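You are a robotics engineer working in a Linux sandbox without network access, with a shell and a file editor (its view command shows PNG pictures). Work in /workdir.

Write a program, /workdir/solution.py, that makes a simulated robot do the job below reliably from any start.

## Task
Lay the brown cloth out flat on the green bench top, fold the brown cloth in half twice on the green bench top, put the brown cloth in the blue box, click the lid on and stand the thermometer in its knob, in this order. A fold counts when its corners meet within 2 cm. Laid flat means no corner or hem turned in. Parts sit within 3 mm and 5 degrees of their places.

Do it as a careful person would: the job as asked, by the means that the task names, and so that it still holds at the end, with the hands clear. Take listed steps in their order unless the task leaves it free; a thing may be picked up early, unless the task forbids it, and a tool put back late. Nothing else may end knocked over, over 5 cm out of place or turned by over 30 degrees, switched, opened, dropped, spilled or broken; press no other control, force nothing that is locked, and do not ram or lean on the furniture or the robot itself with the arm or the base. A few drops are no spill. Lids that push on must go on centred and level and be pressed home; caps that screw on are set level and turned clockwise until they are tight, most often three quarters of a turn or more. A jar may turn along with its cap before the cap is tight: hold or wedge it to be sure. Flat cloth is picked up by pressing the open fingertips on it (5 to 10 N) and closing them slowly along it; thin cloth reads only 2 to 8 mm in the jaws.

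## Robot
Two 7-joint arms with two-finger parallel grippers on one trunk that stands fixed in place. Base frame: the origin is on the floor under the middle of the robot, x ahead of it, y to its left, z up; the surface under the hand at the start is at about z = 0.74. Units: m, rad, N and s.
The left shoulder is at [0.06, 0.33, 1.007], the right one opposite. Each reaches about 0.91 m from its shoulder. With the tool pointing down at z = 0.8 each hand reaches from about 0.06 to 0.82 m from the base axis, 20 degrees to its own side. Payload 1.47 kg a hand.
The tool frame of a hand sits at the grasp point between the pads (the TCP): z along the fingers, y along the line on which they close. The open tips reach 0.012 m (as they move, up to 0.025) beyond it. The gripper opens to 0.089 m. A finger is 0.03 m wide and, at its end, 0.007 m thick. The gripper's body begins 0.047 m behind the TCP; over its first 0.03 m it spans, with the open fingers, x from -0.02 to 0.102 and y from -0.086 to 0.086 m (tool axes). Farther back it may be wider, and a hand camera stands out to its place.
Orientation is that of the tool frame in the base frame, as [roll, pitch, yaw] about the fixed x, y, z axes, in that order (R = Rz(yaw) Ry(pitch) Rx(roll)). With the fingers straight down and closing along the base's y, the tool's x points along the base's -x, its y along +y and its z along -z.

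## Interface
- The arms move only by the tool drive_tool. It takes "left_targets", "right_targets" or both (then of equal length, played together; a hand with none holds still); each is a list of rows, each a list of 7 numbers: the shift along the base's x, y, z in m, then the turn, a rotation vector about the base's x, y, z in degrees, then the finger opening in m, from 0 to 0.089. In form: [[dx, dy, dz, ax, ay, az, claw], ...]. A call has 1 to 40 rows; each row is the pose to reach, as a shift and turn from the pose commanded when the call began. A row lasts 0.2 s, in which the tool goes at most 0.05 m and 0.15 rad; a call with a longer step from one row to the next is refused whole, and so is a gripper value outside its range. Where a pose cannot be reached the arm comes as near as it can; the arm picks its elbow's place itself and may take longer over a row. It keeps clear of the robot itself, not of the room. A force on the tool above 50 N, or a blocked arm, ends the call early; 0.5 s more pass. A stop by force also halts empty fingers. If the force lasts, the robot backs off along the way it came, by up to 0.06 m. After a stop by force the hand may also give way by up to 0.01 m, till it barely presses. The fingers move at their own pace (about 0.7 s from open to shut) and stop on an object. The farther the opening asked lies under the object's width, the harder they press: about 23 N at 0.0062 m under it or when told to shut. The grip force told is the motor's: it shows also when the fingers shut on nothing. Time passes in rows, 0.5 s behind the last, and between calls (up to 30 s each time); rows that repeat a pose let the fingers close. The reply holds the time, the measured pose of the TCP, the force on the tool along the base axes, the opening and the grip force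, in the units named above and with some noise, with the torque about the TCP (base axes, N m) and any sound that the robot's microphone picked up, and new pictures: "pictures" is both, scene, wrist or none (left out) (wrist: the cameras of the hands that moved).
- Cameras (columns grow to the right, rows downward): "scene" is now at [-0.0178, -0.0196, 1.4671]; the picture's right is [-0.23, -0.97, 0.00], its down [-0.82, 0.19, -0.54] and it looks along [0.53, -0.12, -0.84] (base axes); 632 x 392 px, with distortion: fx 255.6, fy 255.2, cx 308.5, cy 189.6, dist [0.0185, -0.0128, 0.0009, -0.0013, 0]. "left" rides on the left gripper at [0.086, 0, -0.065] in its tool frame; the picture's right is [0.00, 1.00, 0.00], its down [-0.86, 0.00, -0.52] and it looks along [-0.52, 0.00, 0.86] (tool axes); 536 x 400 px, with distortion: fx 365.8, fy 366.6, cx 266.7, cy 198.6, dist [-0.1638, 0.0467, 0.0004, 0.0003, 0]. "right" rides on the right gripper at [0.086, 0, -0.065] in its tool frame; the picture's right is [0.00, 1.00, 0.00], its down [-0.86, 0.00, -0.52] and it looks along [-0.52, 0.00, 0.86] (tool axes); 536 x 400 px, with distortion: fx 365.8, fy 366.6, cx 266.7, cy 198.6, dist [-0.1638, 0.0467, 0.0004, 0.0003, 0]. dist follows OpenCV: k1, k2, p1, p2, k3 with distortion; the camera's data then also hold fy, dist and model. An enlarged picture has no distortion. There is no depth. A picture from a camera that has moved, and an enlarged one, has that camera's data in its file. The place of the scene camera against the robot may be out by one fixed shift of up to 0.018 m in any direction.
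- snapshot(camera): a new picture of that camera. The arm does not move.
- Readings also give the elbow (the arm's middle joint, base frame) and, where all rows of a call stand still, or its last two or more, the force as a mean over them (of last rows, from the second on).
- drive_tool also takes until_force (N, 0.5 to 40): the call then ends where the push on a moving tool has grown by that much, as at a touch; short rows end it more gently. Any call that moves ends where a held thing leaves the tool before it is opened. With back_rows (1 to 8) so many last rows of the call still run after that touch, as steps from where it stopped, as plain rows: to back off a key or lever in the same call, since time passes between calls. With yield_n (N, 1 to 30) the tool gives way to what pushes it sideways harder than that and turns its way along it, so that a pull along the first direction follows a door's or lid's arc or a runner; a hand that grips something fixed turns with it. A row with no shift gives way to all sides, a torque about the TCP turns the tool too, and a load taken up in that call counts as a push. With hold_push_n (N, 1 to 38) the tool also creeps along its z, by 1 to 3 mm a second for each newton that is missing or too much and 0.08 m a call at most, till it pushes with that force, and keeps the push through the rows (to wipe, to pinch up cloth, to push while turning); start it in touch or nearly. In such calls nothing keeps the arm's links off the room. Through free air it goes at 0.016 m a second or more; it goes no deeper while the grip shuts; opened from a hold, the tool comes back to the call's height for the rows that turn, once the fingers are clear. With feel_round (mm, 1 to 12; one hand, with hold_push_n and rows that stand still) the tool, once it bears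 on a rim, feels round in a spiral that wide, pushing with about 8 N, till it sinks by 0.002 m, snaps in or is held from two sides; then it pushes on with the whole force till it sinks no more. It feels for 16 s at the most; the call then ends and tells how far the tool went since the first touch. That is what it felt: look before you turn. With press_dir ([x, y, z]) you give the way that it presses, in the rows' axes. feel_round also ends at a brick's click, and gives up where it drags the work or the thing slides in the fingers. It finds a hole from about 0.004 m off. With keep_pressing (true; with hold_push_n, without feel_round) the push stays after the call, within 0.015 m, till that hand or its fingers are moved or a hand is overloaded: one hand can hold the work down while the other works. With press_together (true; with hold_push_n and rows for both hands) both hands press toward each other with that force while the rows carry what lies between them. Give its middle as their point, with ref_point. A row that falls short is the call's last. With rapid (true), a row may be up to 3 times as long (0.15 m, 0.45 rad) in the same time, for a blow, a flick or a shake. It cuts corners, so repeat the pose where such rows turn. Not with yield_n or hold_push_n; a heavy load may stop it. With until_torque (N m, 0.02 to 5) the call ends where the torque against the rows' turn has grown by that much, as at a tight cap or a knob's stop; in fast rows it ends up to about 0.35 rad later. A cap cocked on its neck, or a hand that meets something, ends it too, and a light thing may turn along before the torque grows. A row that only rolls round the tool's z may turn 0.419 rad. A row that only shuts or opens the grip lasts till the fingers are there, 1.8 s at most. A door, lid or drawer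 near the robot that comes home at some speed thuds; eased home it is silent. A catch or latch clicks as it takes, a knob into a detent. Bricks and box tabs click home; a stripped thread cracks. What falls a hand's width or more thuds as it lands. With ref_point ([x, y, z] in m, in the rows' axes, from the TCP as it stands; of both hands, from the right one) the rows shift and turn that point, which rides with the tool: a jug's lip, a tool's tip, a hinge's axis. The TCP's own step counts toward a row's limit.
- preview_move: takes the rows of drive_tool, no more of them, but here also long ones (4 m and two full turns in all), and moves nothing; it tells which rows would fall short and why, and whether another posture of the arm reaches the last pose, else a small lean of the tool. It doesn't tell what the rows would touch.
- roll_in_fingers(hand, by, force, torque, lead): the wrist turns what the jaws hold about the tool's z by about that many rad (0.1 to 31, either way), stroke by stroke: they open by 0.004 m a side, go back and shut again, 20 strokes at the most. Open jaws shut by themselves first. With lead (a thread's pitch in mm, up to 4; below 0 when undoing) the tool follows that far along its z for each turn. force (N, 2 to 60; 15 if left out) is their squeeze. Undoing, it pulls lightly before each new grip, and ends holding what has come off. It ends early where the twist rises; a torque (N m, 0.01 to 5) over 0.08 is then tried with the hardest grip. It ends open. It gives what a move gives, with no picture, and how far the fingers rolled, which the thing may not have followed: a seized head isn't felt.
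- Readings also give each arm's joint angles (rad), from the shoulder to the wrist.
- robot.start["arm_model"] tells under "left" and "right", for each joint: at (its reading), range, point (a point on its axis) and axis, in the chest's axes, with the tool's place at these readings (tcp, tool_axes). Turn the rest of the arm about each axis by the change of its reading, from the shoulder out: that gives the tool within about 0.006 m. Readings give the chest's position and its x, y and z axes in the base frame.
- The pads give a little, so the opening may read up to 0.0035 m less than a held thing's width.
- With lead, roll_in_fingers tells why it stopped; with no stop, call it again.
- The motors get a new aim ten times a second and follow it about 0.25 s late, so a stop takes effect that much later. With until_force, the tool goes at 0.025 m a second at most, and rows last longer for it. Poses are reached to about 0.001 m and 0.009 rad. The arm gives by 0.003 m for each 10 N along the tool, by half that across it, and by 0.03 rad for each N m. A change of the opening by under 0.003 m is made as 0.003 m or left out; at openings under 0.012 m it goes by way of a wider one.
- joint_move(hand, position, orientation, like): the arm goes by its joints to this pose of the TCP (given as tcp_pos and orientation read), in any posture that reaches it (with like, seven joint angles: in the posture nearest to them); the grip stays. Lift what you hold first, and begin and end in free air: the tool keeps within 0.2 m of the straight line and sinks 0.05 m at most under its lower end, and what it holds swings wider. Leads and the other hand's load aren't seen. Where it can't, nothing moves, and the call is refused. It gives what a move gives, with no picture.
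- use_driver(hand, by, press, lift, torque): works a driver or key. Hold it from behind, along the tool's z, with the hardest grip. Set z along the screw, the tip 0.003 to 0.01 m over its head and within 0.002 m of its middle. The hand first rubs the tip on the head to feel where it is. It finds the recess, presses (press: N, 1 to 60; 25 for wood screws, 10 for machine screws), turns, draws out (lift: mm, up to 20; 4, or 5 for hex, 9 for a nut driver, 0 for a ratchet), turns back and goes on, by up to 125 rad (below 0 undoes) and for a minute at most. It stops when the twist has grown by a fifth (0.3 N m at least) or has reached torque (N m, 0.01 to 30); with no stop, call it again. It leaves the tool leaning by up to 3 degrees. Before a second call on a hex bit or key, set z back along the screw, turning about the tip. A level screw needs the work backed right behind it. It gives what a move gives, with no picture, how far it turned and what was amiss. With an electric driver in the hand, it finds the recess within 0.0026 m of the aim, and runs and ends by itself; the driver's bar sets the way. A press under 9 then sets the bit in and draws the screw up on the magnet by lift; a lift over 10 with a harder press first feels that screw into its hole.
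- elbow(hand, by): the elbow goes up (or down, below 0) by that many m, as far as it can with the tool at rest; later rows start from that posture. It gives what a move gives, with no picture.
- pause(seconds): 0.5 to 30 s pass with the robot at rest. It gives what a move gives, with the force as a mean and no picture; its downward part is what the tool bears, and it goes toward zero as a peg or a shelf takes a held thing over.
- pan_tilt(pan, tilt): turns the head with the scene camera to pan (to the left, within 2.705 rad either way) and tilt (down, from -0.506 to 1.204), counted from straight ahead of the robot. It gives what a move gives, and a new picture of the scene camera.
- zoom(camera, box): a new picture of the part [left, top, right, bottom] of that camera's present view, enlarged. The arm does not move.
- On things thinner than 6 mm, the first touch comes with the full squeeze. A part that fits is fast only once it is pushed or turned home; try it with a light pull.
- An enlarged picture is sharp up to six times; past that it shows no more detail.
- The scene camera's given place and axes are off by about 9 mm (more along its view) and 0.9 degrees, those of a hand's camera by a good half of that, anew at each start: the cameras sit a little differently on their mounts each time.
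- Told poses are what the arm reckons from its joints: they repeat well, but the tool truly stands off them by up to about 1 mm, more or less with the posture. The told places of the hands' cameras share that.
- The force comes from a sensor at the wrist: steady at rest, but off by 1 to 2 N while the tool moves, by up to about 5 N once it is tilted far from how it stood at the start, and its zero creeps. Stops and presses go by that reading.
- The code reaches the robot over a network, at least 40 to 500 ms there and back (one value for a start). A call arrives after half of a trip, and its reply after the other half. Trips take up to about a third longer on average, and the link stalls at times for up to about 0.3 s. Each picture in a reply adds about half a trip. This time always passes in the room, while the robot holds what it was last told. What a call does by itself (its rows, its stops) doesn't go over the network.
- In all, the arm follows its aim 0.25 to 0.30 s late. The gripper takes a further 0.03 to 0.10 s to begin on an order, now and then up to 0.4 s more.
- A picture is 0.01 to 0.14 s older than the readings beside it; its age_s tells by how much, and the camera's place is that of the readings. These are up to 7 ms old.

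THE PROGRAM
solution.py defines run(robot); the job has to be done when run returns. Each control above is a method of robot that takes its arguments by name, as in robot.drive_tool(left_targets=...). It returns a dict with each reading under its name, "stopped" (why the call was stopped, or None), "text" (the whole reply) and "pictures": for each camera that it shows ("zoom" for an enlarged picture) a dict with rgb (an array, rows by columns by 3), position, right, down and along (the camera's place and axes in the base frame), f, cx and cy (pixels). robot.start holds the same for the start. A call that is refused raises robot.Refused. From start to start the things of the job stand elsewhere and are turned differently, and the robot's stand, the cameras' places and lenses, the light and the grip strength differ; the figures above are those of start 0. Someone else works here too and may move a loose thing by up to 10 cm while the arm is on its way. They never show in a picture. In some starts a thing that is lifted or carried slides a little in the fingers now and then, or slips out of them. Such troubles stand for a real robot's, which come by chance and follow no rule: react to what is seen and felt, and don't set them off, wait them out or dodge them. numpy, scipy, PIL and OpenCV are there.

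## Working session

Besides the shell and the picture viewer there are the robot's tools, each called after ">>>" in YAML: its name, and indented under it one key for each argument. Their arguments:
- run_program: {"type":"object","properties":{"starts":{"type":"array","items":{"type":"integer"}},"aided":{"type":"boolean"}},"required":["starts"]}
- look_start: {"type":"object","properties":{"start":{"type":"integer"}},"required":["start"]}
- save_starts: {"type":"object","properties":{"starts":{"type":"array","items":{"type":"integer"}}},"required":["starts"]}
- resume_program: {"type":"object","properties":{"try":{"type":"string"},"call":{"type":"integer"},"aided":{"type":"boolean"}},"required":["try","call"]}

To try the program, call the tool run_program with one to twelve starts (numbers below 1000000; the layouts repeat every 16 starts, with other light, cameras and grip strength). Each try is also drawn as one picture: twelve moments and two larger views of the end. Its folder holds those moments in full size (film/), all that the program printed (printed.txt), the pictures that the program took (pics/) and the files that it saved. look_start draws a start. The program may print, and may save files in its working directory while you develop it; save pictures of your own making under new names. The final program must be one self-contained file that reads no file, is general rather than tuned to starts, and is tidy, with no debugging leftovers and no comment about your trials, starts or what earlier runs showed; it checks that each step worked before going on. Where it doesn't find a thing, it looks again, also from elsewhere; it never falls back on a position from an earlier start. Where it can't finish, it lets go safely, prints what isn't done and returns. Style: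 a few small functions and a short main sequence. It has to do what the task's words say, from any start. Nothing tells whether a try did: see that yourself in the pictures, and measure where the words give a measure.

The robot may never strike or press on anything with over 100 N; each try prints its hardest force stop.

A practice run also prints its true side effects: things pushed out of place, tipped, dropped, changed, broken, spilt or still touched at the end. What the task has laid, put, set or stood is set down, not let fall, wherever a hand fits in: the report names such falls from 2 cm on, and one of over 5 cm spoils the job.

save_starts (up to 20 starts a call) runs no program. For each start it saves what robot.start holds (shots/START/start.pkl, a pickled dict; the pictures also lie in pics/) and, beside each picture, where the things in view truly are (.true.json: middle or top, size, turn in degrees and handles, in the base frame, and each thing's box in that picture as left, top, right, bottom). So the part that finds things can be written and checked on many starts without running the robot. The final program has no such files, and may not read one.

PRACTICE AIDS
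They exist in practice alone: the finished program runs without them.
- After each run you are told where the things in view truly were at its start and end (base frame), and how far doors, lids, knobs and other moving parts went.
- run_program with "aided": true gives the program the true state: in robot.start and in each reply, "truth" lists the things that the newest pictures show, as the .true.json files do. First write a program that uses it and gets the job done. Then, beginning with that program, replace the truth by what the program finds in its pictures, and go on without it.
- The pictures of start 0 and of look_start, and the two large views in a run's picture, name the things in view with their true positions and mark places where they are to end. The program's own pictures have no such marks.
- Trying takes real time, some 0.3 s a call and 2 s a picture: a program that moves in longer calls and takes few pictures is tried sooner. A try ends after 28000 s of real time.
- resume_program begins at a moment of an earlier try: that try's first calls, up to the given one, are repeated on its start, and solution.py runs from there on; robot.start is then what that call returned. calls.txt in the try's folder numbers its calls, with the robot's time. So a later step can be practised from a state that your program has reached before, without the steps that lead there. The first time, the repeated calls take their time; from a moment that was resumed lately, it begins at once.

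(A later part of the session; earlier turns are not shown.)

```bash
cd /workdir && cat dev/lid.py dev/thermo.py; cat st.sh lg.sh
```

```text
# ------------------------------------------------------------------ taking and setting down rigid things

def look_from(rig, hand, pose):
    rig.go({hand: pose}, rest=2, pictures="wrist")
    return View(rig.last["pictures"][hand], hand, rig.mounts[hand])


def carried(pose, place, goal, turn=0.0):
    """The pose that brings a thing held at this place to the goal, turned about the vertical."""
    spin = Rot.from_euler("z", turn, degrees=True)
    return Pose(at(goal, 0) + spin.apply(pose.pos - at(place, 0)), pose.yaw + turn,
                spin.apply(at(pose.lean, 0))[:2], pose.grip)


def shut_on(rig, hand, pose, width):
    rig.go({hand: pose.but(grip=0.0)}, rest=1)
    if abs(rig.width(hand) + 0.001 - width) > 0.004:
        raise Failed("the %s hand did not get hold" % hand)
    return pose.but(grip=0.0)


def seize(rig, hand, grip, shift_seen, width):
    """Takes a last look from just above the grip, comes down by feel and shuts; gives the holding pose."""
    rig.go({hand: above(hand, grip)}, step=0.048)
    shift = shift_seen(look_from(rig, hand, grip.moved(0.05 * UP)))
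    if np.linalg.norm(shift) > 0.007:
        raise Failed("the thing to be taken has moved")
    grip = grip.moved(at(shift, 0))
    rig.go({hand: [grip.moved(0.04 * UP), grip]}, step=0.01, until_force=5)
    return shut_on(rig, hand, grip, width)


def set_down(rig, hand, pose, opening):
    """Lowers what the hand holds till it touches, near this pose, and opens the fingers."""
    rig.go({hand: pose.moved(0.014 * UP)}, step=0.02)
    rig.move({hand: pose.moved(-0.006 * UP)}, step=0.002, until_force=2.5)
    rig.go({hand: rig.pose(hand).but(grip=opening)}, rest=1)


def withdraw(rig, hand):
    rig.go({hand: rig.pose(hand).moved(0.07 * UP)}, step=0.025)


def push_down(rig, force, rows=8, **options):
    """Presses with the right hand where it stands; gives the height of its TCP afterwards."""
    rig.call("drive_tool", right_targets=[[0.0] * 7] * rows, hold_push_n=force, **options)
    return rig.pose("right").pos[2]


# ------------------------------------------------------------------ the lid

KNOB = 0.032
SEATED = BENCH + BOX_RIM - LID_PLUG      # the height of the lid's foot on the closed box


def see_knob(view, place, foot=BENCH):
    """Where the knob of a lid whose foot is at this height stands in a hand's picture."""
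    knob = lambda p: rings(at(p, foot), [(LID_PLATE, KNOB / 2), (LID_HEIGHT - 0.0005, KNOB / 2)])
    near = view.region(slab(np.r_[place[:2], 0], 0.08, foot, foot + LID_HEIGHT))
    points = edge_points(view, largest(view.mask("blue") & near, 400, "knob"), (-1, 0, 0.3))
    found, misfit = fit_shape(knob, [(view, points)], place)
    dbg("   KNOB", found[:2], "%.2f" % misfit, dbg_true("lid"))  #DBG
    if misfit > 2.6:
        raise Failed("the knob does not look as it should")
    return found[:2]


def take_lid(rig, world, hand):
    """Grips the knob square to the lid's edges, leaning about the closing line if the reach calls for it."""
    tips = at(world.lid, BENCH + LID_PLATE + 0.004)
    lean = 1.3 * np.linalg.norm(reach_lean(hand, tips))
    yaw = wrist_yaw(hand, heading(tips[:2] - SHOULDER[hand]) + 180) if lean else 110 * SIDE[hand]
    yaw += wrapped(world.lid[2] - yaw, 90)
    grip = leaning(tips + (0.012 + 0.015 * np.sin(np.radians(lean))) * UP, yaw, lean, 0.06, 0.01)
    return seize(rig, hand, grip, lambda view: see_knob(view, world.lid) - world.lid[:2], KNOB)


def shift_lid(rig, world, place):
    """Carries the lid low over the bench with the left hand and sets it down at a new place."""
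    swept = np.vstack([solid("lid", p) for p in (world.lid, place)])
    lift = UP * (0.016 if all(gap(swept, o) > 0.02 for o in small_things(rig, world)) else 0.06)
    grip = take_lid(rig, world, "left")
    goal = carried(grip, world.lid, place, wrapped(place[2] - world.lid[2], 90))
    rig.go({"left": [grip.moved(lift), goal.moved(lift)]}, step=0.03)
    set_down(rig, "left", goal, 0.06)
    withdraw(rig, "left")
    rig.park("left")
    locate(rig, world, "lid")


def lid_askew(rig, world, foot):
    """By how many degrees the lid, held over the box, is turned against it in the scene camera."""
    view = rig.zoom(rig.look("scene"), solid("lid", world.box, 0.04, foot))
    contour = largest(view.mask("white") & view.region(solid("lid", world.box, 0.03, foot)), 400, "lid")
    place, misfit = fit_shape(lambda p: solid("lid", p, 0, foot), [(view, edge_points(view, contour, (1, 0, 0), "green"))],
                              world.box, [world.box[2]])
    dbg("   ASKEW", place - world.box, "%.2f" % misfit, dbg_true("lid"), dbg_true("box")); dbg_save("askew", [view])  #DBG
    return wrapped(place[2] - world.box[2], 90) if misfit < 2.6 else 0.0


def click_home(rig, seat):
    """Lowers the lid on the box and presses it; feels round first if it stays on the rim. Tells whether it clicked."""
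    heard = len(rig.sounds)
    rig.move({"right": seat.moved(-0.003 * UP)}, step=0.002, until_force=5)
    if push_down(rig, 10, 4) > seat.pos[2] + 0.006:
        push_down(rig, 12, 2, feel_round=6)
    for force in (28, 38):
        depth = seat.pos[2] - push_down(rig, force)
        dbg("   pressed", depth, dbg_true("lid"), dbg_true("box"), rig.sounds[heard:])  #DBG
        if any("snap" in sound or "click" in sound for sound in rig.sounds[heard:]):
            return True
    return False


def close_box(rig, world):
    """Brings the lid within the right hand's reach, sets it on the box and presses it home."""
    locate(rig, world, "box")
    locate(rig, world, "lid")
    if stretch_of("right", world.lid) > 0.68:
        shift_lid(rig, world, np.r_[world.middle - [0, 0.03], world.box[2]])
    grip = take_lid(rig, world, "right")
    seat = carried(grip, grip.pos, world.box, wrapped(world.box[2] - world.lid[2], 90)).moved((SEATED - BENCH) * UP)
    over = seat.moved(0.025 * UP)
    rig.go({"right": [grip.but(pos=at(grip.pos, over.pos[2])), over]}, rest=1)
    for _ in range(2):
        askew = lid_askew(rig, world, SEATED + 0.025)
        seat.yaw -= askew * (abs(askew) > 0.7)
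        rig.go({"right": seat.moved(0.02 * UP)})
        if click_home(rig, seat):
            rig.go({"right": rig.pose("right").but(grip=0.06)}, rest=1)
            withdraw(rig, "right")
            world.lid = world.box
            return
        rig.go({"right": seat.moved(0.025 * UP)}, step=0.01, rest=1)
    rig.go({"right": grip.but(pos=at(grip.pos, over.pos[2]))})
    set_down(rig, "right", grip, 0.06)
    raise Failed("the lid does not click on")

# ------------------------------------------------------------------ the thermometer

DIAL, STEM_END = 0.04, 0.033      # the dial's width; from the dial's middle to the stem's end
FACE = [(-0.0065, 0.0194)]
BACK = [(0.0065, 0.02), (STEM_END, 0.002)]
FLANK = [(-0.007, 0.0188), (0.007, 0.018), (STEM_END, 0.002)]     # its sides mirror the bench and look narrower
# For each tilt of the stem from straight down in which it can rest: the height of the dial's middle, and what shows.
RESTS = {0: (STEM_END, FACE), 57: (0.0206, FLANK), 90: (0.02, FLANK), 180: (0.007, BACK)}


def stem_frame(tilt, way):
    return Rot.from_euler("yz", [180 - tilt, way], degrees=True)


def strange(view, world, near=None, within=0.0):
    """The mask of what is on the bench besides cloth, box, lid and stand."""
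    stand = np.vstack([solid("stand", world.stand, 0.004), rings(at(world.stand, BENCH), [(0.036, 0.016)])])
    mask = bench_mask(view, world, near, within) & ~view.mask("green") & ~grown(view.mask("brown"), 2)
    for points, bright in ((stand, view.mask("white")), (solid("box", world.box, 0.012), False),
                           (solid("lid", world.lid, 0.006), False)):
        if near is None or gap(points, near) < within + 0.05:
            mask &= ~view.region(points) | bright
    return grown(grown(mask & (view.bright > 0.45), -1), 1)


def spot_thermometer(scene, world):
    for contour in blobs(strange(scene, world), 12):
        middle, radius = cv2.minEnclosingCircle(np.float32(scene.on_plane(contour, BENCH + 0.025)))
        if 0.012 < radius < 0.05:
            return np.array(middle)
    raise Failed("the thermometer is not in view")


def hull_points(view, mask):
    hull = cv2.convexHull(largest(mask, 400, "thermometer"))
    return view.flat(blobs(cv2.fillConvexPoly(np.zeros(mask.shape, np.uint8), hull, 1))[0][::3])


def see_thermometer(views, world, near, tilts=RESTS):
    """How the thermometer rests in a hand's pictures: the dial's middle, the stem's tilt and the way it points."""
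    masks = [strange(view, world, near, 0.07) for view in views]
    whites = [grown(grown(mask & view.mask("white"), -2), 2) for view, mask in zip(views, masks)]
    fits = []
    for tilt in (t for t in tilts if t or all(blobs(white, 400) for white in whites)):
        height, profile = RESTS[tilt]
        sightings = [(view, hull_points(view, mask)) for view, mask in zip(views, masks if tilt else whites)]
        guess = views[0].on_plane(largest(masks[0], 400, "thermometer"), BENCH + height).mean(0)
        for foot in [BENCH] + [BENCH + SOLIDS["stand"][2]] * bool(gap(guess, solid("stand", world.stand)) < 0.01):
            place, misfit = fit_shape(lambda p: rings(at(p, foot + height), profile, stem_frame(tilt, p[2])),
                                      sightings, guess, range(0, 360, 45 if tilt % 180 else 360), noise=2.0)
            fits.append(SimpleNamespace(middle=at(place, foot + height), tilt=tilt, way=place[2], misfit=misfit))
    best = min(fits, key=lambda fit: fit.misfit, default=None)
    if best: dbg("   TH", best.middle, best.tilt, int(best.way), [(f.tilt, round(float(f.misfit), 2)) for f in fits], dbg_true("thermometer"))  #DBG
    if not best or best.misfit > 2.6:
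        raise Failed("the thermometer does not look as it should")
    return best


def small_things(rig, world):
    """The outlines of the stand and the thermometer."""
    locate(rig, world, "stand")
    world.thermometer = search(rig, lambda scene: spot_thermometer(scene, world))
    return solid("stand", world.stand), rings(at(world.thermometer, BENCH), [(0, 0.03)])


def find_thermometer(rig, world, hand=None):
    """Looks at the thermometer from two sides with the hand that is to take it."""
    near = search(rig, lambda scene: spot_thermometer(scene, world))
    hand = hand or ("right" if stretch_of("right", near) < 0.68 and near[1] < world.middle[1] + 0.1 else "left")
    views = [look_from(rig, hand, eye_pose(hand, at(near, BENCH + 0.03), 0.2, yaw * SIDE[hand])) for yaw in (45, 165)]
    dbg_save("th", views)  #DBG
    return hand, see_thermometer(views, world, near)


def dial_depth(tilt):
    """How far beyond the TCP the dial's middle is taken."""
    return 0.0215 if tilt == 180 else 0.009


def take_thermometer(rig, world, hand, seen, lean=0):
    """Grips the dial by its rim, the hand turned to where it has room, the camera over the face if it lies askew."""
    post, knob = (rings(at(p, 0), [(0, KNOB / 2)]) for p in (world.stand, world.lid))

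    def cost(grip):
        fingers, body = slab(np.r_[seen.middle[:2], grip.yaw], (0.03, 0.085), 0), footprint(grip)
        pairs = [(fingers, post), (body, solid("box", world.box, 0.005))]
        pairs += [(fingers, solid("stand", world.stand)), (fingers, solid("lid", world.lid))] * (seen.tilt > 0)
        pairs += [(body, post), (body, knob)] * bool(lean)
        twist = abs(grip.yaw - 170 * SIDE[hand])
        return (sum(max(0, 0.008 - gap(*pair)) for pair in pairs) * 1000 + max(0, twist - 125)
                + (abs(wrapped(grip.yaw - seen.way)) if seen.tilt % 180 else twist) / 180)

    yaws = (seen.way, seen.way + 180) if seen.tilt % 180 else range(0, 360, 10)
    depth = dial_depth(seen.tilt) - 0.012 * np.sin(np.radians(-lean))
    grip = min((leaning(seen.middle, wrist_yaw(hand, yaw), lean, 0.062, depth) for yaw in yaws), key=cost)
    shift = lambda view: see_thermometer([view], world, seen.middle, [seen.tilt]).middle[:2] - seen.middle[:2]
    return seize(rig, hand, grip, shift, DIAL)


def move_thermometer(rig, world, hand, seen, place, upright):
    """Carries the thermometer to a free place; if asked, tips it there toward standing on its stem."""
    lean = -20 if upright and seen.tilt == 180 else 0
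    grip = take_thermometer(rig, world, hand, seen, lean)
    depth = (seen.middle - grip.pos) @ grip.rot.apply(UP)
    upright = upright and (seen.tilt % 180 == 0 or abs(wrapped(grip.yaw - seen.way)) < 90)
    yaw = (168 if upright else 90) * SIDE[hand]
    pose = lambda tilt, lean, depth, grip=0.0: leaning(at(place, BENCH + RESTS[tilt][0]), yaw, lean, grip, depth)
    goal = pose(seen.tilt, lean, depth)
    rig.go({hand: [p.but(pos=at(p.pos, goal.pos[2] + 0.055)) for p in (grip, goal)]}, step=0.035)
    if upright and seen.tilt == 180:
        rig.go({hand: pose(90, 60, depth).moved(0.04 * UP)})
        set_down(rig, hand, pose(90, 60, depth), 0.047)
        rig.go({hand: [pose(90, angle, 0.012, 0.047) for angle in (45, 20, 0, -27)]})
        dbg(dbg_true("thermometer"))  #DBG
        rig.go({hand: shut_on(rig, hand, pose(90, -27, 0.012), DIAL).moved(0.035 * UP)}, step=0.02)
        goal = pose(0, 63, 0.012)
    elif upright:
        goal = pose(57, 33, depth) if seen.tilt == 90 else pose(0, seen.tilt, depth)
    rig.go({hand: goal.moved(0.03 * UP)})
    set_down(rig, hand, goal, 0.062)
    withdraw(rig, hand)
    rig.park(hand)


def covered(view, place):
    """Whether something hides the top of the knob on the closed box."""
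    return view.mask("blue")[view.region(rings(at(place, SEATED + LID_HEIGHT), [(0, 0.006)]))].mean() < 0.5


def feed_stem(rig, world, grip):
    """Takes the upright thermometer over the box and feeds its stem into the knob; tells whether it went in."""
    over = lambda place: grip.but(pos=at(place, grip.pos[2] + SEATED - BENCH + LID_HEIGHT))
    aside = over(world.box[:2] + 0.05 * direction(grip.yaw)).moved(0.02 * UP)
    rig.go({"right": grip.but(pos=at(grip.pos, aside.pos[2]))})
    world.lid = np.r_[see_knob(look_from(rig, "right", aside), world.box, SEATED), world.box[2]]
    touch = over(world.lid)
    for _ in range(2):
        rig.go({"right": touch.moved(0.014 * UP)}, step=0.015)
        rig.move({"right": touch.moved(-0.028 * UP)}, step=0.003, until_force=4)
        if push_down(rig, 8, 6) > touch.pos[2] - 0.012:
            push_down(rig, 10, 2, feel_round=6)
        sunk = touch.pos[2] - push_down(rig, 12, 5)
        dbg("   sunk", sunk, dbg_true("thermometer"), dbg_true("lid"))  #DBG
        if sunk > 0.012:
            return True
    return False


def stand_in_knob(rig, world):
    """Stands the thermometer up within the right hand's reach, takes it by the dial and sets it into the knob."""
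    for _ in range(4):
        hand, seen = find_thermometer(rig, world)
        if hand == "right" and seen.tilt == 0:
            break
        move_thermometer(rig, world, hand, seen, world.middle, upright=True)
    else:
        raise Failed("the thermometer does not stay upright")
    grip = take_thermometer(rig, world, "right", seen)
    if not feed_stem(rig, world, grip):
        rig.go({"right": [p.but(pos=at(p.pos, 0.95)) for p in (rig.pose("right"), grip)]}, step=0.025)
        set_down(rig, "right", grip, 0.062)
        raise Failed("the stem does not find the bore")
    rig.go({"right": rig.pose("right").but(grip=0.062)}, rest=1)
    withdraw(rig, "right")
    if not covered(look_from(rig, "right", eye_pose("right", at(world.lid, SEATED + LID_HEIGHT), 0.2, grip.yaw)), world.lid):
        raise Failed("the thermometer did not stay in the knob")
#!/bin/bash
for d in /workdir/runs/$1_*; do echo == $d; grep -E "${2:-STAGE|FAILED|DONE|TRUE cloth  |LOST|pressed|sunk|TAKE|half|smooth \[}" $d/log.txt | sed -e 's/np.float64//g; s/array//g; s/TRUE cloth  \[.*\]\] /T /; s/, /,/g' | cut -c1-${3:-170}; done
#!/bin/bash
# lg.sh run from to
awk -v a=$2 -v b=$3 'match($0,/^\[[0-9]+\]/){n=substr($0,2,RLENGTH-2)+0} n>=a&&n<=b' /workdir/runs/$1/log.txt | grep -v -e '^STATE' -e 'snapshot t=' -e 'zoom t=' | sed -e "s/the force on the tool changed by as much as was asked; the commanded pose now lies on the row's line, as far along as the tool got/FORCE/; s/out of reach, approached as far as the arm can/SHORT/; s/np.float64//g; s/array//g; s/, /,/g" | sed -e "s/hardest press of base.*//" | cut -c1-${4:-300}
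```

```bash
cd /workdir && grep -n -E "STAGE|DONE|FAILED" runs/025_start5/log.txt | cut -c1-150; grep -E "^\[" runs/025_start5/log.txt | tail -1 | cut -c1-100; awk '/DONE close_box/{f=1} f' runs/025_start5/log.txt | grep -v STATE | sed -e 's/np.float64//g; s/array//g; s/, /,/g' | cut -c1-330 | head -50
```

```text
20:DONE survey real 36
69:DONE make_room real 112
75:STAGE -1 real 113
109:STAGE -1 real 342
135:STAGE -1 real 448
160:STAGE 0 real 551
182:STAGE 1 real 693
205:STAGE 2 real 838
228:DONE pack_cloth real 965
271:DONE close_box real 1064
281:FAILED a move was cut short: stopped in row 7 (left hand): the force on the tool changed by as much as was asked; the commanded pose now lies on t
291:FAILED a move was cut short: stopped in row 6 (left hand): the force on the tool changed by as much as was asked; the commanded pose now lies on t
301:FAILED a move was cut short: stopped in row 6 (left hand): the force on the tool changed by as much as was asked; the commanded pose now lies on t
312:FAILED a move was cut short: stopped in row 6 (left hand): the force on the tool changed by as much as was asked; the commanded pose now lies on t
[221] park<persist  t=448.2 | l [0.3508, 0.4406, 1.1005] y90 l[0, 0] F[-0.2, -1.0, -0.3] w0.0868 q[0
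DONE close_box real 1064
[193] look<search<find_thermometer snapshot t=375.2 taken
[194] go<look_from<find_thermometer  t=377.7 | l [0.323,0.3306,0.8903] y45 l[0,0] F[0.1,-0.8,-0.4] w0.0889
[195] go<look_from<find_thermometer  t=381.8 | l [0.3088,0.327,0.8885] y165 l[0,0] F[0.1,-0.5,-0.2] w0.0889
   TH [0.324  0.3322 0.747 ] 180 0 [(57,2.03),(90,2.55),(180,0.69)] ([0.325,0.333,0.76],49.0,180)
[196] go<seize<take_thermometer  t=383.8 | l [0.3304,0.3306,0.92] y170 l[-19,3] F[0.3,-0.9,0.1] w0.0619
[197] go<look_from<seize  t=385.5 | l [0.3294,0.3312,0.8133] y170 l[-20,3] F[-0.1,-0.8,0.1] w0.0619
   TH [0.3243 0.3329 0.747 ] 180 3 [(180,1.47)] ([0.325,0.333,0.76],49.0,180)
[198] go<seize<take_thermometer  t=388.6 | l [0.3303,0.3323,0.7648] y170 l[-20,4] F[0.1,-0.4,1.0] w0.0619 stopped in row 7 (left hand): FORCE
FAILED a move was cut short: stopped in row 7 (left hand): the force on the tool changed by as much as was asked; the commanded pose now lies on the row's line,as far along as the tool got
[199] park<persist  t=393.5 | l [0.3495,0.44,1.1001] y90 l[0,0] F[0.3,-0.9,-0.5] w0.0871 q[0.9,-1.0,-0.7,2.1,-0.6,1.8,-1.2] | r [0.349,-0.44,1.1] y-90 l[0,0] F[0.0,0.0,0.0] w0.0889 q[0.3,-0.7,-0.4,2.2,-0.3,1.6,-1.6]
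[200] look<search<find_thermometer snapshot t=393.5 taken
[201] go<look_from<find_thermometer  t=396.0 | l [0.3225,0.3307,0.8887] y45 l[0,0] F[0.3,-0.5,0.1] w0.0871
[202] go<look_from<find_thermometer  t=400.4 | l [0.3084,0.3273,0.8894] y165 l[0,0] F[-0.1,-0.6,-0.2] w0.0871
   TH [0.3241 0.3322 0.747 ] 180 -7 [(57,2.04),(90,2.53),(180,0.78)] ([0.325,0.333,0.76],49.0,180)
[203] go<seize<take_thermometer  t=402.4 | l [0.3306,0.331,0.9206] y170 l[-19,4] F[-0.4,-0.8,0.2] w0.0624
[204] go<look_from<seize  t=404.0 | l [0.3298,0.3319,0.8128] y170 l[-20,3] F[0.4,-0.6,-0.1] w0.0624
   TH [0.324  0.3328 0.747 ] 180 -4 [(180,1.46)] ([0.325,0.333,0.76],49.0,180)
[205] go<seize<take_thermometer  t=407.1 | l [0.3293,0.3311,0.7644] y170 l[-20,3] F[0.2,-1.2,1.1] w0.0624 stopped in row 6 (left hand): FORCE
FAILED a move was cut short: stopped in row 6 (left hand): the force on the tool changed by as much as was asked; the commanded pose now lies on the row's line,as far along as the tool got
[206] park<persist  t=411.2 | l [0.3502,0.4407,1.0999] y90 l[0,0] F[-0.1,-1.1,-0.6] w0.0889 q[1.1,-1.1,-0.7,2.1,-0.7,1.9,-1.2] | r [0.35,-0.4403,1.0999] y-90 l[0,0] F[0.0,-0.2,-0.5] w0.0889 q[0.3,-0.6,-0.4,2.2,-0.3,1.6,-1.6]
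[207] look<search<find_thermometer snapshot t=411.2 taken
[208] go<look_from<find_thermometer  t=413.7 | l [0.3214,0.33,0.8893] y45 l[0,0] F[0.1,-1.4,-0.4] w0.0889
[209] go<look_from<find_thermometer  t=417.9 | l [0.3079,0.3277,0.8894] y165 l[0,0] F[-0.7,-0.8,-0.6] w0.0889
   TH [0.324  0.3322 0.747 ] 180 -3 [(57,2.05),(90,2.51),(180,0.51)] ([0.325,0.333,0.76],49.0,180)
[210] go<seize<take_thermometer  t=420.0 | l [0.33,0.3315,0.9205] y170 l[-20,4] F[-0.1,-1.0,-0.2] w0.0619
[211] go<look_from<seize  t=421.7 | l [0.3293,0.3306,0.8126] y170 l[-20,4] F[-0.4,-0.9,0.2] w0.0619
   TH [0.3242 0.333  0.747 ] 180 3 [(180,1.45)] ([0.325,0.333,0.76],49.0,180)
[212] go<seize<take_thermometer  t=424.9 | l [0.3301,0.3324,0.7643] y170 l[-20,3] F[-0.2,-1.2,0.9] w0.0619 stopped in row 6 (left hand): FORCE
FAILED a move was cut short: stopped in row 6 (left hand): the force on the tool changed by as much as was asked; the commanded pose now lies on the row's line,as far along as the tool got
[213] park<persist  t=429.0 | l [0.3499,0.4397,1.1006] y90 l[0,0] F[-0.2,-0.7,-0.5] w0.0863 q[1.2,-1.2,-0.7,2.1,-0.7,2.0,-1.0] | r [0.3499,-0.4402,1.0999] y-90 l[0,0] F[-0.1,-0.3,-0.2] w0.0889 q[0.3,-0.6,-0.4,2.2,-0.3,1.6,-1.6]
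[214] reset_posture<park<persist joint_move t=430.6 | l [0.3495,0.4402,1.0994] y90 l[0,0] F[0.0,-0.8,0.0] w0.0863 q[0.6,-0.7,-0.6,2.1,-0.4,1.6,-1.5]
[215] look<search<find_thermometer snapshot t=430.6 taken
[216] go<look_from<find_thermometer  t=433.1 | l [0.3208,0.3308,0.8898] y45 l[0,0] F[-0.2,-1.1,-0.3] w0.0863
[217] go<look_from<find_thermometer  t=437.2 | l [0.3079,0.3271,0.8892] y165 l[0,0] F[-0.1,-0.9,-0.1] w0.0863
   TH [0.3241 0.3321 0.747 ] 180 -4 [(57,2.0),(90,2.54),(180,0.64)] ([0.325,0.333,0.76],49.0,180)
[218] go<seize<take_thermometer  t=439.3 | l [0.3305,0.3308,0.9197] y170 l[-19,3] F[0.0,-0.9,-0.2] w0.0619
[219] go<look_from<seize  t=441.0 | l [0.3297,0.3321,0.8131] y170 l[-20,4] F[-0.2,-0.8,0.2] w0.0619
   TH [0.3239 0.3329 0.747 ] 180 -5 [(180,1.55)] ([0.325,0.333,0.76],49.0,180)
[220] go<seize<take_thermometer  t=444.1 | l [0.329,0.3315,0.7644] y170 l[-20,4] F[0.2,-0.9,1.1] w0.0619 stopped in row 6 (left hand): FORCE
FAILED a move was cut short: stopped in row 6 (left hand): the force on the tool changed by as much as was asked; the commanded pose now lies on the row's line,as far along as the tool got
[221] park<persist  t=448.2 | l [0.3508,0.4406,1.1005] y90 l[0,0] F[-0.2,-1.0,-0.3] w0.0868 q[0.6,-0.7,-0.6,2.1,-0.4,1.6,-1.5] | r [0.3501,-0.44,1.0999] y-90 l[0,0] F[-0.3,-0.1,0.0] w0.0889 q[0.3,-0.6,-0.4,2.2,-0.3,1.6,-1.6]
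```

```bash
cd /workdir && awk '/STAGE 1/{f=1} f' runs/025_start11/log.txt | grep -v STATE | sed -e 's/np.float64//g; s/array//g; s/, /,/g' | cut -c1-300 | head -70
```

```text
STAGE 1 real 685
[132] go<hover<second_fold  t=264.4 | l [0.5124,0.0795,0.805] y300 l[0,0] F[0.3,-0.1,0.2] w0.04 | r [0.5818,-0.0394,0.808] y-239 l[-6,11] F[-0.3,-0.2,-1.2] w0.0395
[133] look<hover<second_fold snapshot t=264.4 taken
   stray 0
   TRUE cloth hover  0.51 0.752 d [10,324,6,323,327,320]
[134] go<pinch<second_fold  t=266.1 | l [0.5122,0.0787,0.7698] y300 l[0,0] F[0.1,-0.1,0.1] w0.04 | r [0.582,-0.0393,0.7726] y-239 l[-6,10] F[0.1,-0.3,-0.9] w0.0395
[135] press<pinch<second_fold  t=268.1 | l [0.5127,0.0785,0.7658] y300 l[0,0] F[-0.5,0.0,7.4] w0.04 | r [0.5831,-0.0388,0.7682] y-239 l[-6,10] F[-1.7,-0.5,8.1] w0.04
[136] press<pinch<second_fold  t=275.4 | l [0.5137,0.0777,0.7667] y300 l[1,0] F[0.5,-1.1,7.7] w0.0053 | r [0.5841,-0.0383,0.7683] y-239 l[-6,11] F[-0.7,-0.2,8.1] w0.0025
[137] pinch<second_fold<pack_cloth  t=276.7 | l [0.5116,0.0794,0.781] y301 l[0,0] F[0.6,-0.6,0.1] w0.002 | r [0.582,-0.04,0.7819] y-240 l[-6,10] F[-0.3,0.2,-0.9] w0.0025
[138] go<through<lift  t=280.4 | l [0.6783,0.099,0.9397] y270 l[0,0] F[0.2,-0.2,-0.1] w0.002 | r [0.677,-0.0294,0.9402] y-270 l[0,0] F[-0.1,-0.1,-0.9] w0.0025
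[139] tauten<hang_and_lay<second_fold  t=281.8 | l [0.6767,0.1017,0.9414] y270 l[0,0] F[0.4,-1.5,-0.2] w0.002 | r [0.677,-0.0338,0.94] y-270 l[0,0] F[0.3,1.2,-0.6] w0.0025 stopped in row 2 (left hand): FORCE
half 0.06562528838488345
[140] go<through<lay  t=285.8 | l [0.4783,0.1003,0.771] y270 l[25,0] F[1.1,-0.2,4.6] w0.0025 | r [0.4769,-0.0314,0.7701] y-270 l[25,0] F[0.1,-0.3,-0.5] w0.0025
[141] go<slip_off<second_fold  t=287.7 | l [0.4782,0.1002,0.7707] y270 l[26,0] F[0.3,-0.6,0.5] w0.0185 | r [0.4769,-0.0315,0.77] y-270 l[25,0] F[-0.2,-0.2,-0.8] w0.0185
[142] go<slip_off<second_fold  t=290.0 | l [0.4415,0.101,0.8289] y270 l[25,1] F[0.2,-0.3,0.0] w0.0185 | r [0.442,-0.0307,0.8305] y-270 l[25,0] F[-0.1,-0.4,-0.5] w0.0185
[143] park<pack_cloth<persist  t=296.5 | l [0.3512,0.4397,1.1005] y90 l[0,0] F[0.5,-0.6,0.5] w0.0888 q[1.5,-1.4,-0.7,2.0,-0.9,2.2,-0.8] | r [0.3503,-0.4406,1.099] y-90 l[0,0] F[0.0,-0.2,-0.9] w0.0888 q[2.2,0.6,-2.8,2.2,0.2,1.6,-2.2]
[144] reset_posture<park<pack_cloth joint_move t=298.4 | l [0.3499,0.4401,1.1004] y90 l[0,0] F[0.4,0.1,0.1] w0.0888 q[0.6,-0.7,-0.6,2.1,-0.4,1.6,-1.5]
[145] reset_posture<park<pack_cloth joint_move t=302.4 | r [0.3498,-0.4396,1.1009] y-90 l[0,0] F[-0.1,-0.3,-0.8] w0.0888 q[0.6,-0.7,-0.6,2.1,-0.4,1.6,-1.5]
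[146] look<see_cloth<pack_cloth snapshot t=302.4 taken
[147] zoom<see_cloth<pack_cloth zoom t=302.4 7.34 times
   TRUE cloth  [[0.687,0.045,0.741],[0.634,-0.038,0.755],[0.633,-0.045,0.744],[0.572,0.116,0.741]] 0.33 0.777 d [99,13,172,135,105,166]
   SEEN sides [0.2117 0.1986 0.1771 0.2005] blunt 0.0451 dent 0.0414 bulge 0.0259 area 0.342
STAGE -1 real 831
plans [((6.84),([ 0.5064,-0.0183]),([ 0.6085,-0.031 ]),-82,(-1.0)),((6.92),([ 0.6085,-0.031 ]),([ 0.5064,-0.0183]),97,(1.0)),((7.03),([0.4908,0.0778]),([ 0.5064,-0.0183]),-9,(-1.0))]
   TAKE {'left': (([ 0.5064,-0.0183]),0.036,-88),'right': (([ 0.6085,-0.031 ]),0.04,-90)} [-1.  0.]
[148] go<hover<spread_once  t=307.8 | l [0.5061,-0.0189,0.8044] y222 l[0,0] F[0.2,0.1,0.1] w0.0361
[149] look<hover<spread_once snapshot t=307.8 taken
   stray 0
   TRUE cloth hover  0.33 0.777 d [99,13,172,135,105,166]
[150] go<pinch<spread_once  t=309.4 | l [0.507,-0.018,0.7705] y222 l[0,0] F[0.2,-0.4,0.3] w0.0361
[151] press<pinch<spread_once  t=311.5 | l [0.5081,-0.0187,0.7664] y222 l[0,0] F[-0.8,0.6,8.4] w0.0364
[152] press<pinch<spread_once  t=318.8 | l [0.5086,-0.0195,0.7668] y222 l[0,0] F[0.6,-0.9,7.3] w0.0028
[153] pinch<spread_once<pack_cloth  t=320.1 | l [0.5068,-0.0177,0.7814] y222 l[0,0] F[0.8,-0.2,0.5] w0.0028
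[154] go<spread_once<pack_cloth  t=321.8 | l [0.4099,-0.0064,0.8018] y222 l[0,0] F[0.4,0.0,0.0] w0.0028
[155] go<hover<spread_once  t=326.4 | r [0.6081,-0.0307,0.8048] y-90 l[0,0] F[-0.1,-0.2,-0.9] w0.0395
[156] go<pinch<spread_once  t=327.9 | r [0.6088,-0.0312,0.7702] y-90 l[0,0] F[0.1,-0.4,-0.8] w0.0395
[157] press<pinch<spread_once  t=329.9 | r [0.6104,-0.0306,0.7653] y-90 l[0,0] F[-1.1,-1.0,8.0] w0.04
[158] press<pinch<spread_once  t=337.2 | r [0.6101,-0.0297,0.7659] y-89 l[0,1] F[-0.7,-0.4,8.5] w0.0011
[159] pinch<spread_once<pack_cloth  t=339.8 | r [0.6087,-0.0316,0.7791] y-90 l[0,0] F[0.3,-0.4,-0.6] w0.0
[160] go<pinch<spread_once  t=341.2 | r [0.6087,-0.0315,0.7692] y-90 l[0,0] F[0.0,-0.6,-0.6] w0.0479
[161] press<pinch<spread_once  t=343.3 | r [0.6103,-0.0292,0.7631] y-90 l[0,0] F[-2.4,-0.5,9.3] w0.0487
[162] press<pinch<spread_once  t=347.1 | r [0.6121,-0.0292,0.766] y-90 l[0,0] F[0.0,-0.9,10.8] w0.0017
[163] pinch<spread_once<pack_cloth  t=348.4 | r [0.6083,-0.0314,0.7777] y-90 l[0,0] F[0.0,-0.3,-0.7] w0.0017
[164] go<pinch<spread_once  t=349.9 | r [0.6089,-0.0306,0.7701] y-89 l[0,0] F[-0.2,-0.3,-0.4] w0.056
[165] press<pinch<spread_once  t=352.7 | r [0.6105,-0.0303,0.7624] y-89 l[0,0] F[-2.2,-1.6,10.4] w0.0529
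[166] press<pinch<spread_once  t=354.7 | r [0.6103,-0.0293,0.7654] y-90 l[0,0] F[-0.2,-0.8,0.7] w0.0213 stopped in row 4 (right hand): the held thing left the tool; the commanded pose is now the measured one
[167] pinch<spread_once<pack_cloth  t=356.0 | r [0.6103,-0.029,0.7853] y-90 l[0,0] F[-0.2,-0.6,-0.8] w0.0017
FAILED the fingers do not catch the cloth
[168] let_go<pack_cloth<persist  t=358.4 | l [0.4099,-0.0061,0.7679] y222 l[0,0] F[0.7,-0.5,1.4] w0.0028 | r [0.6106,-0.0291,0.7653] y-90 l[0,0] F[-0.2,-0.4,-0.6] w0.0017 stopped in row 4 (left hand): FORCE
[169] let_go<pack_cloth<persist  t=359.9 | l [0.4098,-0.0061,0.7679] y222 l[0,0] F[0.3,-0.3,0.3] w0.0277 | r [0.6107,-0.0291,0.7662] y-90 l[0,0] F[-0.2,-0.3,-0.5] w0.0269
[170] park<pack_cloth<persist  t=364.8 | l [0.3501,0.4398,1.0994] y90 l[0,0] F[0.2,-0.3,0.2] w0.0888 q[0.8,-0.9,-0.7,2.1,-0.5,1.7,-1.4] | r [0.3491,-0.4405,1.0992] y-90 l[0,0] F[0.0,-0.8,-1.1] w0.0888 q[0.5,-0.7,-0.6,2.2,-0.4,1.6,-1.5]
[171] look<see_cloth<pack_cloth snapshot t=364.8 taken
[172] zoom<see_cloth<pack_cloth zoom t=364.8 5.81 times
   TRUE cloth  [[0.645,-0.009,0.741],[0.499,-0.072,0.748],[0.531,-0.092,0.744],[0.526,0.085,0.741]] 0.33 0.773 d [159,37,177,151,141,159]
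   SEEN sides [0.2112 0.1554 0.2536 0.1728] blunt 0.0468 dent 0.0294 bulge 0.0197 area 0.341
STAGE -1 real 1062
plans [((8.16),([0.4304,0.0479]),([ 0.5149,-0.0575]),-38,(-1.0)),((9.34),([0.6125,0.0381]),([ 0.5149,-0.0575]),45,(1.0)),((9.99),([0.5963,0.0709]),([ 0.5149,-0.0575]),32,(1.0))]
   TAKE {'left': (([0.4304,0.0479]),0.04,27),'right': (([ 0.5149,-0.0575]),0.036,-71)} [-1.  0.]
[173] go<hover<spread_once  t=368.9 | r [0.5165,-0.0564,0.806] y-63 l[0,0] F[-0.1,0.1,-0.4] w0.0364
[174] look<hover<spread_once snapshot t=368.9 taken
   stray 0
   TRUE cloth hover  0.33 0.773 d [159,37,177,151,141,159]
[175] go<pinch<spread_once  t=370.6 | r [0.5141,-0.0581,0.769] y-63 l[0,0] F[0.0,-1.0,-0.8] w0.0364
[176] press<pinch<spread_once  t=373.2 | r [0.5158,-0.0569,0.7663] y-63 l[0,0] F[-1.4,-1.1,9.2] w0.0347
[177] press<pinch<spread_once  t=380.5 | r [0.5156,-0.0571,0.7672] y-63 l[1,0] F[-1.0,-0.9,6.8] w0.0036
[178] pinch<spread_once<pack_cloth  t=382.3 | r [0.5139,-0.0584,0.7817] y-63 l[0,0] F[-0.2,-0.4,-1.0] w0.0025
[179] go<spread_once<pack_cloth  t=383.8 | r [0.554,-0.109,0.8019] y-63 l[0,0] F[0.1,-0.2,-1.1] w0.0025
[180] go<hover<spread_once  t=387.3 | l [0.4311,0.0484,0.8049] y3 l[0,0] F[0.9,-0.3,0.0] w0.04
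[181] go<pinch<spread_once  t=388.8 | l [0.4298,0.0475,0.7698] y3 l[0,0] F[0.3,-0.3,0.0] w0.04
[182] press<pinch<spread_once  t=390.9 | l [0.4297,0.0472,0.7639] y3 l[0,0] F[-1.9,-0.2,8.3] w0.0403
```

```bash
cd /workdir && for d in runs/01[5-9]_* runs/02*; do if grep -q "pinch<second_fold" $d/log.txt; then echo == $d; grep -E "pinch<second_fold|lift.*t=|TRUE cloth|STAGE" $d/log.txt | awk '/second_fold/{f=1;c=0} {a[NR]=$0} END{for(i=1;i<=NR;i++) if (a[i] ~ /^\[[0-9]+\] pinch<second_fold/) {for(j=i-5;j<=i+3;j++) print a[j]; print "--"}}' | sed -e 's/np.float64//g; s/array//g; s/, /,/g' | cut -c1-230; fi; done
```

```text
== runs/016_start12
== runs/018_start12

   TRUE cloth  [[0.743,0.089,0.741],[0.738,0.084,0.741],[0.459,-0.08,0.748],[0.465,-0.074,0.741]] 0.51 0.752
[6] go<pinch<second_fold  t=267.5 | l [0.5282,0.1281,0.7696] y300 l[0,0] F[0.2,0.3,0.0] w0.0417
[7] press<pinch<second_fold  t=269.7 | l [0.5301,0.1277,0.7662] y301 l[0,0] F[-0.1,0.4,6.7] w0.0417
[8] press<pinch<second_fold  t=272.5 | l [0.5311,0.1275,0.7668] y301 l[1,0] F[-0.5,0.7,7.8] w0.002
[9] pinch<second_fold  t=273.9 | l [0.5284,0.1285,0.774] y301 l[0,0] F[0.3,0.2,-0.1] w0.002
[12] go<pinch<second_fold  t=276.3 | r [0.5942,0.0158,0.7697] y-240 l[0,0] F[0.3,-0.2,0.0] w0.0355
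[13] press<pinch<second_fold  t=278.4 | r [0.5961,0.0171,0.7664] y-239 l[0,0] F[-0.6,-1.1,8.0] w0.0359
[14] press<pinch<second_fold  t=286.9 | r [0.596,0.0176,0.7665] y-239 l[1,0] F[-1.1,-1.1,7.9] w0.0039
--
[8] press<pinch<second_fold  t=272.5 | l [0.5311,0.1275,0.7668] y301 l[1,0] F[-0.5,0.7,7.8] w0.002
[9] pinch<second_fold  t=273.9 | l [0.5284,0.1285,0.774] y301 l[0,0] F[0.3,0.2,-0.1] w0.002
[12] go<pinch<second_fold  t=276.3 | r [0.5942,0.0158,0.7697] y-240 l[0,0] F[0.3,-0.2,0.0] w0.0355
[13] press<pinch<second_fold  t=278.4 | r [0.5961,0.0171,0.7664] y-239 l[0,0] F[-0.6,-1.1,8.0] w0.0359
[14] press<pinch<second_fold  t=286.9 | r [0.596,0.0176,0.7665] y-239 l[1,0] F[-1.1,-1.1,7.9] w0.0039
[15] pinch<second_fold  t=288.3 | r [0.5945,0.0163,0.7808] y-240 l[0,0] F[0.8,-0.4,-0.5] w0.0023
   TRUE cloth  [[0.712,0.109,0.741],[0.656,0.011,0.741],[0.652,0.007,0.741],[0.597,0.176,0.741]] 0.32 0.782


--
== runs/019_start12
   TRUE cloth  [[0.398,0.253,0.755],[0.717,0.249,0.741],[0.716,-0.073,0.746],[0.39,-0.064,0.741]] 1.0 0.755
   TRUE cloth  [[0.744,0.092,0.741],[0.738,0.085,0.741],[0.46,-0.078,0.748],[0.467,-0.073,0.741]] 0.51 0.751
[21] go<pinch<second_fold  t=245.2 | l [0.5289,0.1314,0.7706] y300 l[0,0] F[0.3,0.1,0.2] w0.0406 | r [0.5987,0.0139,0.7732] y-239 l[-6,10] F[-0.4,-0.5,-0.1] w0.0402
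[22] press<pinch<second_fold  t=247.4 | l [0.531,0.1307,0.7663] y300 l[0,0] F[-1.6,0.8,8.4] w0.041 | r [0.6005,0.015,0.7675] y-239 l[-6,10] F[-1.2,-0.9,8.4] w0.0406
[23] press<pinch<second_fold  t=255.9 | l [0.5317,0.1304,0.7669] y300 l[1,-1] F[-0.3,-0.4,7.4] w0.0023 | r [0.6016,0.0155,0.7687] y-239 l[-6,11] F[0.8,0.2,8.0] w0.0062
[24] pinch<second_fold  t=258.3 | l [0.529,0.1313,0.7818] y300 l[0,0] F[0.4,-0.2,-0.2] w0.0023 | r [0.5978,0.0133,0.7802] y-239 l[-6,10] F[-0.3,0.5,-0.3] w0.0051
   TRUE cloth  [[0.658,0.003,0.741],[0.646,-0.001,0.746],[0.648,0.007,0.741],[0.656,0.011,0.742]] 0.26 0.763
   TRUE cloth  [[0.664,-0.221,0.799],[0.647,-0.216,0.8],[0.659,-0.254,0.799],[0.65,-0.247,0.801]] 0.21 0.832

--
== runs/022_start2
STAGE 1 real 577
   TRUE cloth hover  0.51 0.752 d [9,322,5,326,331,317]
[121] go<pinch<second_fold  t=231.3 | l [0.5173,0.1285,0.77] y300 l[0,0] F[0.2,0.3,-0.1] w0.04 | r [0.5857,0.0113,0.7716] y-240 l[-6,11] F[-0.1,0.5,0.1] w0.04
[122] press<pinch<second_fold  t=233.3 | l [0.5192,0.128,0.7662] y300 l[0,0] F[-1.0,0.8,8.0] w0.04 | r [0.5873,0.0122,0.7688] y-240 l[-6,11] F[-1.1,-0.1,7.8] w0.0404
[123] press<pinch<second_fold  t=241.6 | l [0.52,0.1272,0.767] y300 l[0,0] F[-0.6,-0.6,7.5] w0.0032 | r [0.5886,0.0124,0.7702] y-240 l[-5,11] F[0.2,0.3,8.5] w0.008
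[124] pinch<second_fold<pack_cloth  t=243.3 | l [0.5174,0.128,0.7816] y300 l[0,0] F[0.2,-0.3,0.0] w0.0032 | r [0.5857,0.0106,0.7839] y-240 l[-6,10] F[-0.3,0.8,-0.1] w0.0044
[125] go<through<lift  t=247.1 | l [0.6824,0.1478,0.9341] y270 l[0,0] F[0.0,0.0,-0.5] w0.0032 | r [0.6794,0.0183,0.9345] y-270 l[6,3] F[-0.7,0.5,-0.1] w0.0044
   TRUE cloth  [[0.645,0.003,0.745],[0.637,0.001,0.746],[0.631,0.001,0.741],[0.643,0.007,0.743]] 0.26 0.759 d [8,7,13,4,14,9]
STAGE 2 real 766
--
== runs/025_start11
STAGE 1 real 685
   TRUE cloth hover  0.51 0.752 d [10,324,6,323,327,320]
[134] go<pinch<second_fold  t=266.1 | l [0.5122,0.0787,0.7698] y300 l[0,0] F[0.1,-0.1,0.1] w0.04 | r [0.582,-0.0393,0.7726] y-239 l[-6,10] F[0.1,-0.3,-0.9] w0.0395
[135] press<pinch<second_fold  t=268.1 | l [0.5127,0.0785,0.7658] y300 l[0,0] F[-0.5,0.0,7.4] w0.04 | r [0.5831,-0.0388,0.7682] y-239 l[-6,10] F[-1.7,-0.5,8.1] w0.04
[136] press<pinch<second_fold  t=275.4 | l [0.5137,0.0777,0.7667] y300 l[1,0] F[0.5,-1.1,7.7] w0.0053 | r [0.5841,-0.0383,0.7683] y-239 l[-6,11] F[-0.7,-0.2,8.1] w0.0025
[137] pinch<second_fold<pack_cloth  t=276.7 | l [0.5116,0.0794,0.781] y301 l[0,0] F[0.6,-0.6,0.1] w0.002 | r [0.582,-0.04,0.7819] y-240 l[-6,10] F[-0.3,0.2,-0.9] w0.0025
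[138] go<through<lift  t=280.4 | l [0.6783,0.099,0.9397] y270 l[0,0] F[0.2,-0.2,-0.1] w0.002 | r [0.677,-0.0294,0.9402] y-270 l[0,0] F[-0.1,-0.1,-0.9] w0.0025
   TRUE cloth  [[0.687,0.045,0.741],[0.634,-0.038,0.755],[0.633,-0.045,0.744],[0.572,0.116,0.741]] 0.33 0.777 d [99,13,172,135,105,166]
STAGE -1 real 831
--
== runs/025_start5
STAGE 1 real 693
   TRUE cloth hover  0.51 0.754 d [8,322,12,322,328,315]
[129] go<pinch<second_fold  t=252.2 | l [0.5155,0.0777,0.77] y301 l[0,0] F[0.5,-0.1,-0.3] w0.04 | r [0.5846,-0.0394,0.7727] y-238 l[-6,10] F[-0.7,0.1,-0.1] w0.04
[130] press<pinch<second_fold  t=254.2 | l [0.5166,0.0771,0.766] y301 l[0,0] F[-1.1,1.3,8.1] w0.0403 | r [0.5865,-0.0388,0.7681] y-238 l[-6,10] F[-1.7,0.1,9.1] w0.04
[131] press<pinch<second_fold  t=261.7 | l [0.517,0.0763,0.7666] y301 l[1,0] F[0.3,-0.6,7.3] w0.0039 | r [0.5873,-0.0381,0.7693] y-238 l[-6,10] F[-1.3,0.3,8.2] w0.0068
[132] pinch<second_fold<pack_cloth  t=263.0 | l [0.5152,0.0779,0.7819] y301 l[0,0] F[0.5,-0.7,-0.1] w0.0023 | r [0.5847,-0.0393,0.7833] y-239 l[-6,10] F[-0.8,-0.1,-0.7] w0.0044
[133] go<through<lift  t=266.7 | l [0.6808,0.0968,0.9396] y270 l[0,0] F[0.1,-0.1,-0.4] w0.0023 | r [0.6792,-0.0298,0.9406] y-269 l[0,1] F[-0.2,-0.2,-0.4] w0.0044
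   TRUE cloth  [[0.643,-0.033,0.741],[0.638,-0.038,0.748],[0.634,-0.033,0.741],[0.644,-0.021,0.741]] 0.26 0.764 d [9,9,15,12,9,19]
STAGE 2 real 838
--
== runs/025_start8
STAGE 1 real 1174
   TRUE cloth hover  0.51 0.76 d [15,309,16,323,321,311]
[178] go<pinch<second_fold  t=394.9 | l [0.4847,0.1302,0.7706] y301 l[0,0] F[-0.8,-0.2,0.4] w0.0403 | r [0.5542,0.0131,0.7725] y-239 l[-6,10] F[0.4,0.1,0.7] w0.04
[179] press<pinch<second_fold  t=397.0 | l [0.4863,0.13,0.7658] y300 l[0,0] F[-1.4,0.0,7.6] w0.0403 | r [0.5553,0.0142,0.7681] y-239 l[-6,10] F[-0.9,-0.6,7.7] w0.0403
[180] press<pinch<second_fold  t=405.4 | l [0.4867,0.1295,0.7665] y300 l[1,0] F[-1.6,0.1,9.4] w0.0037 | r [0.5563,0.0143,0.7696] y-239 l[-6,11] F[-0.4,0.8,7.9] w0.0081
[181] pinch<second_fold<pack_cloth  t=407.2 | l [0.4845,0.1302,0.7817] y300 l[0,0] F[-0.6,-0.2,0.3] w0.0037 | r [0.5541,0.0131,0.7841] y-239 l[-6,11] F[0.2,0.9,0.7] w0.004
[182] go<through<lift  t=411.1 | l [0.6498,0.1488,0.94] y270 l[0,0] F[-0.6,-0.2,0.2] w0.0037 | r [0.6497,0.0218,0.9399] y-270 l[0,0] F[0.1,0.1,0.5] w0.004


--
```

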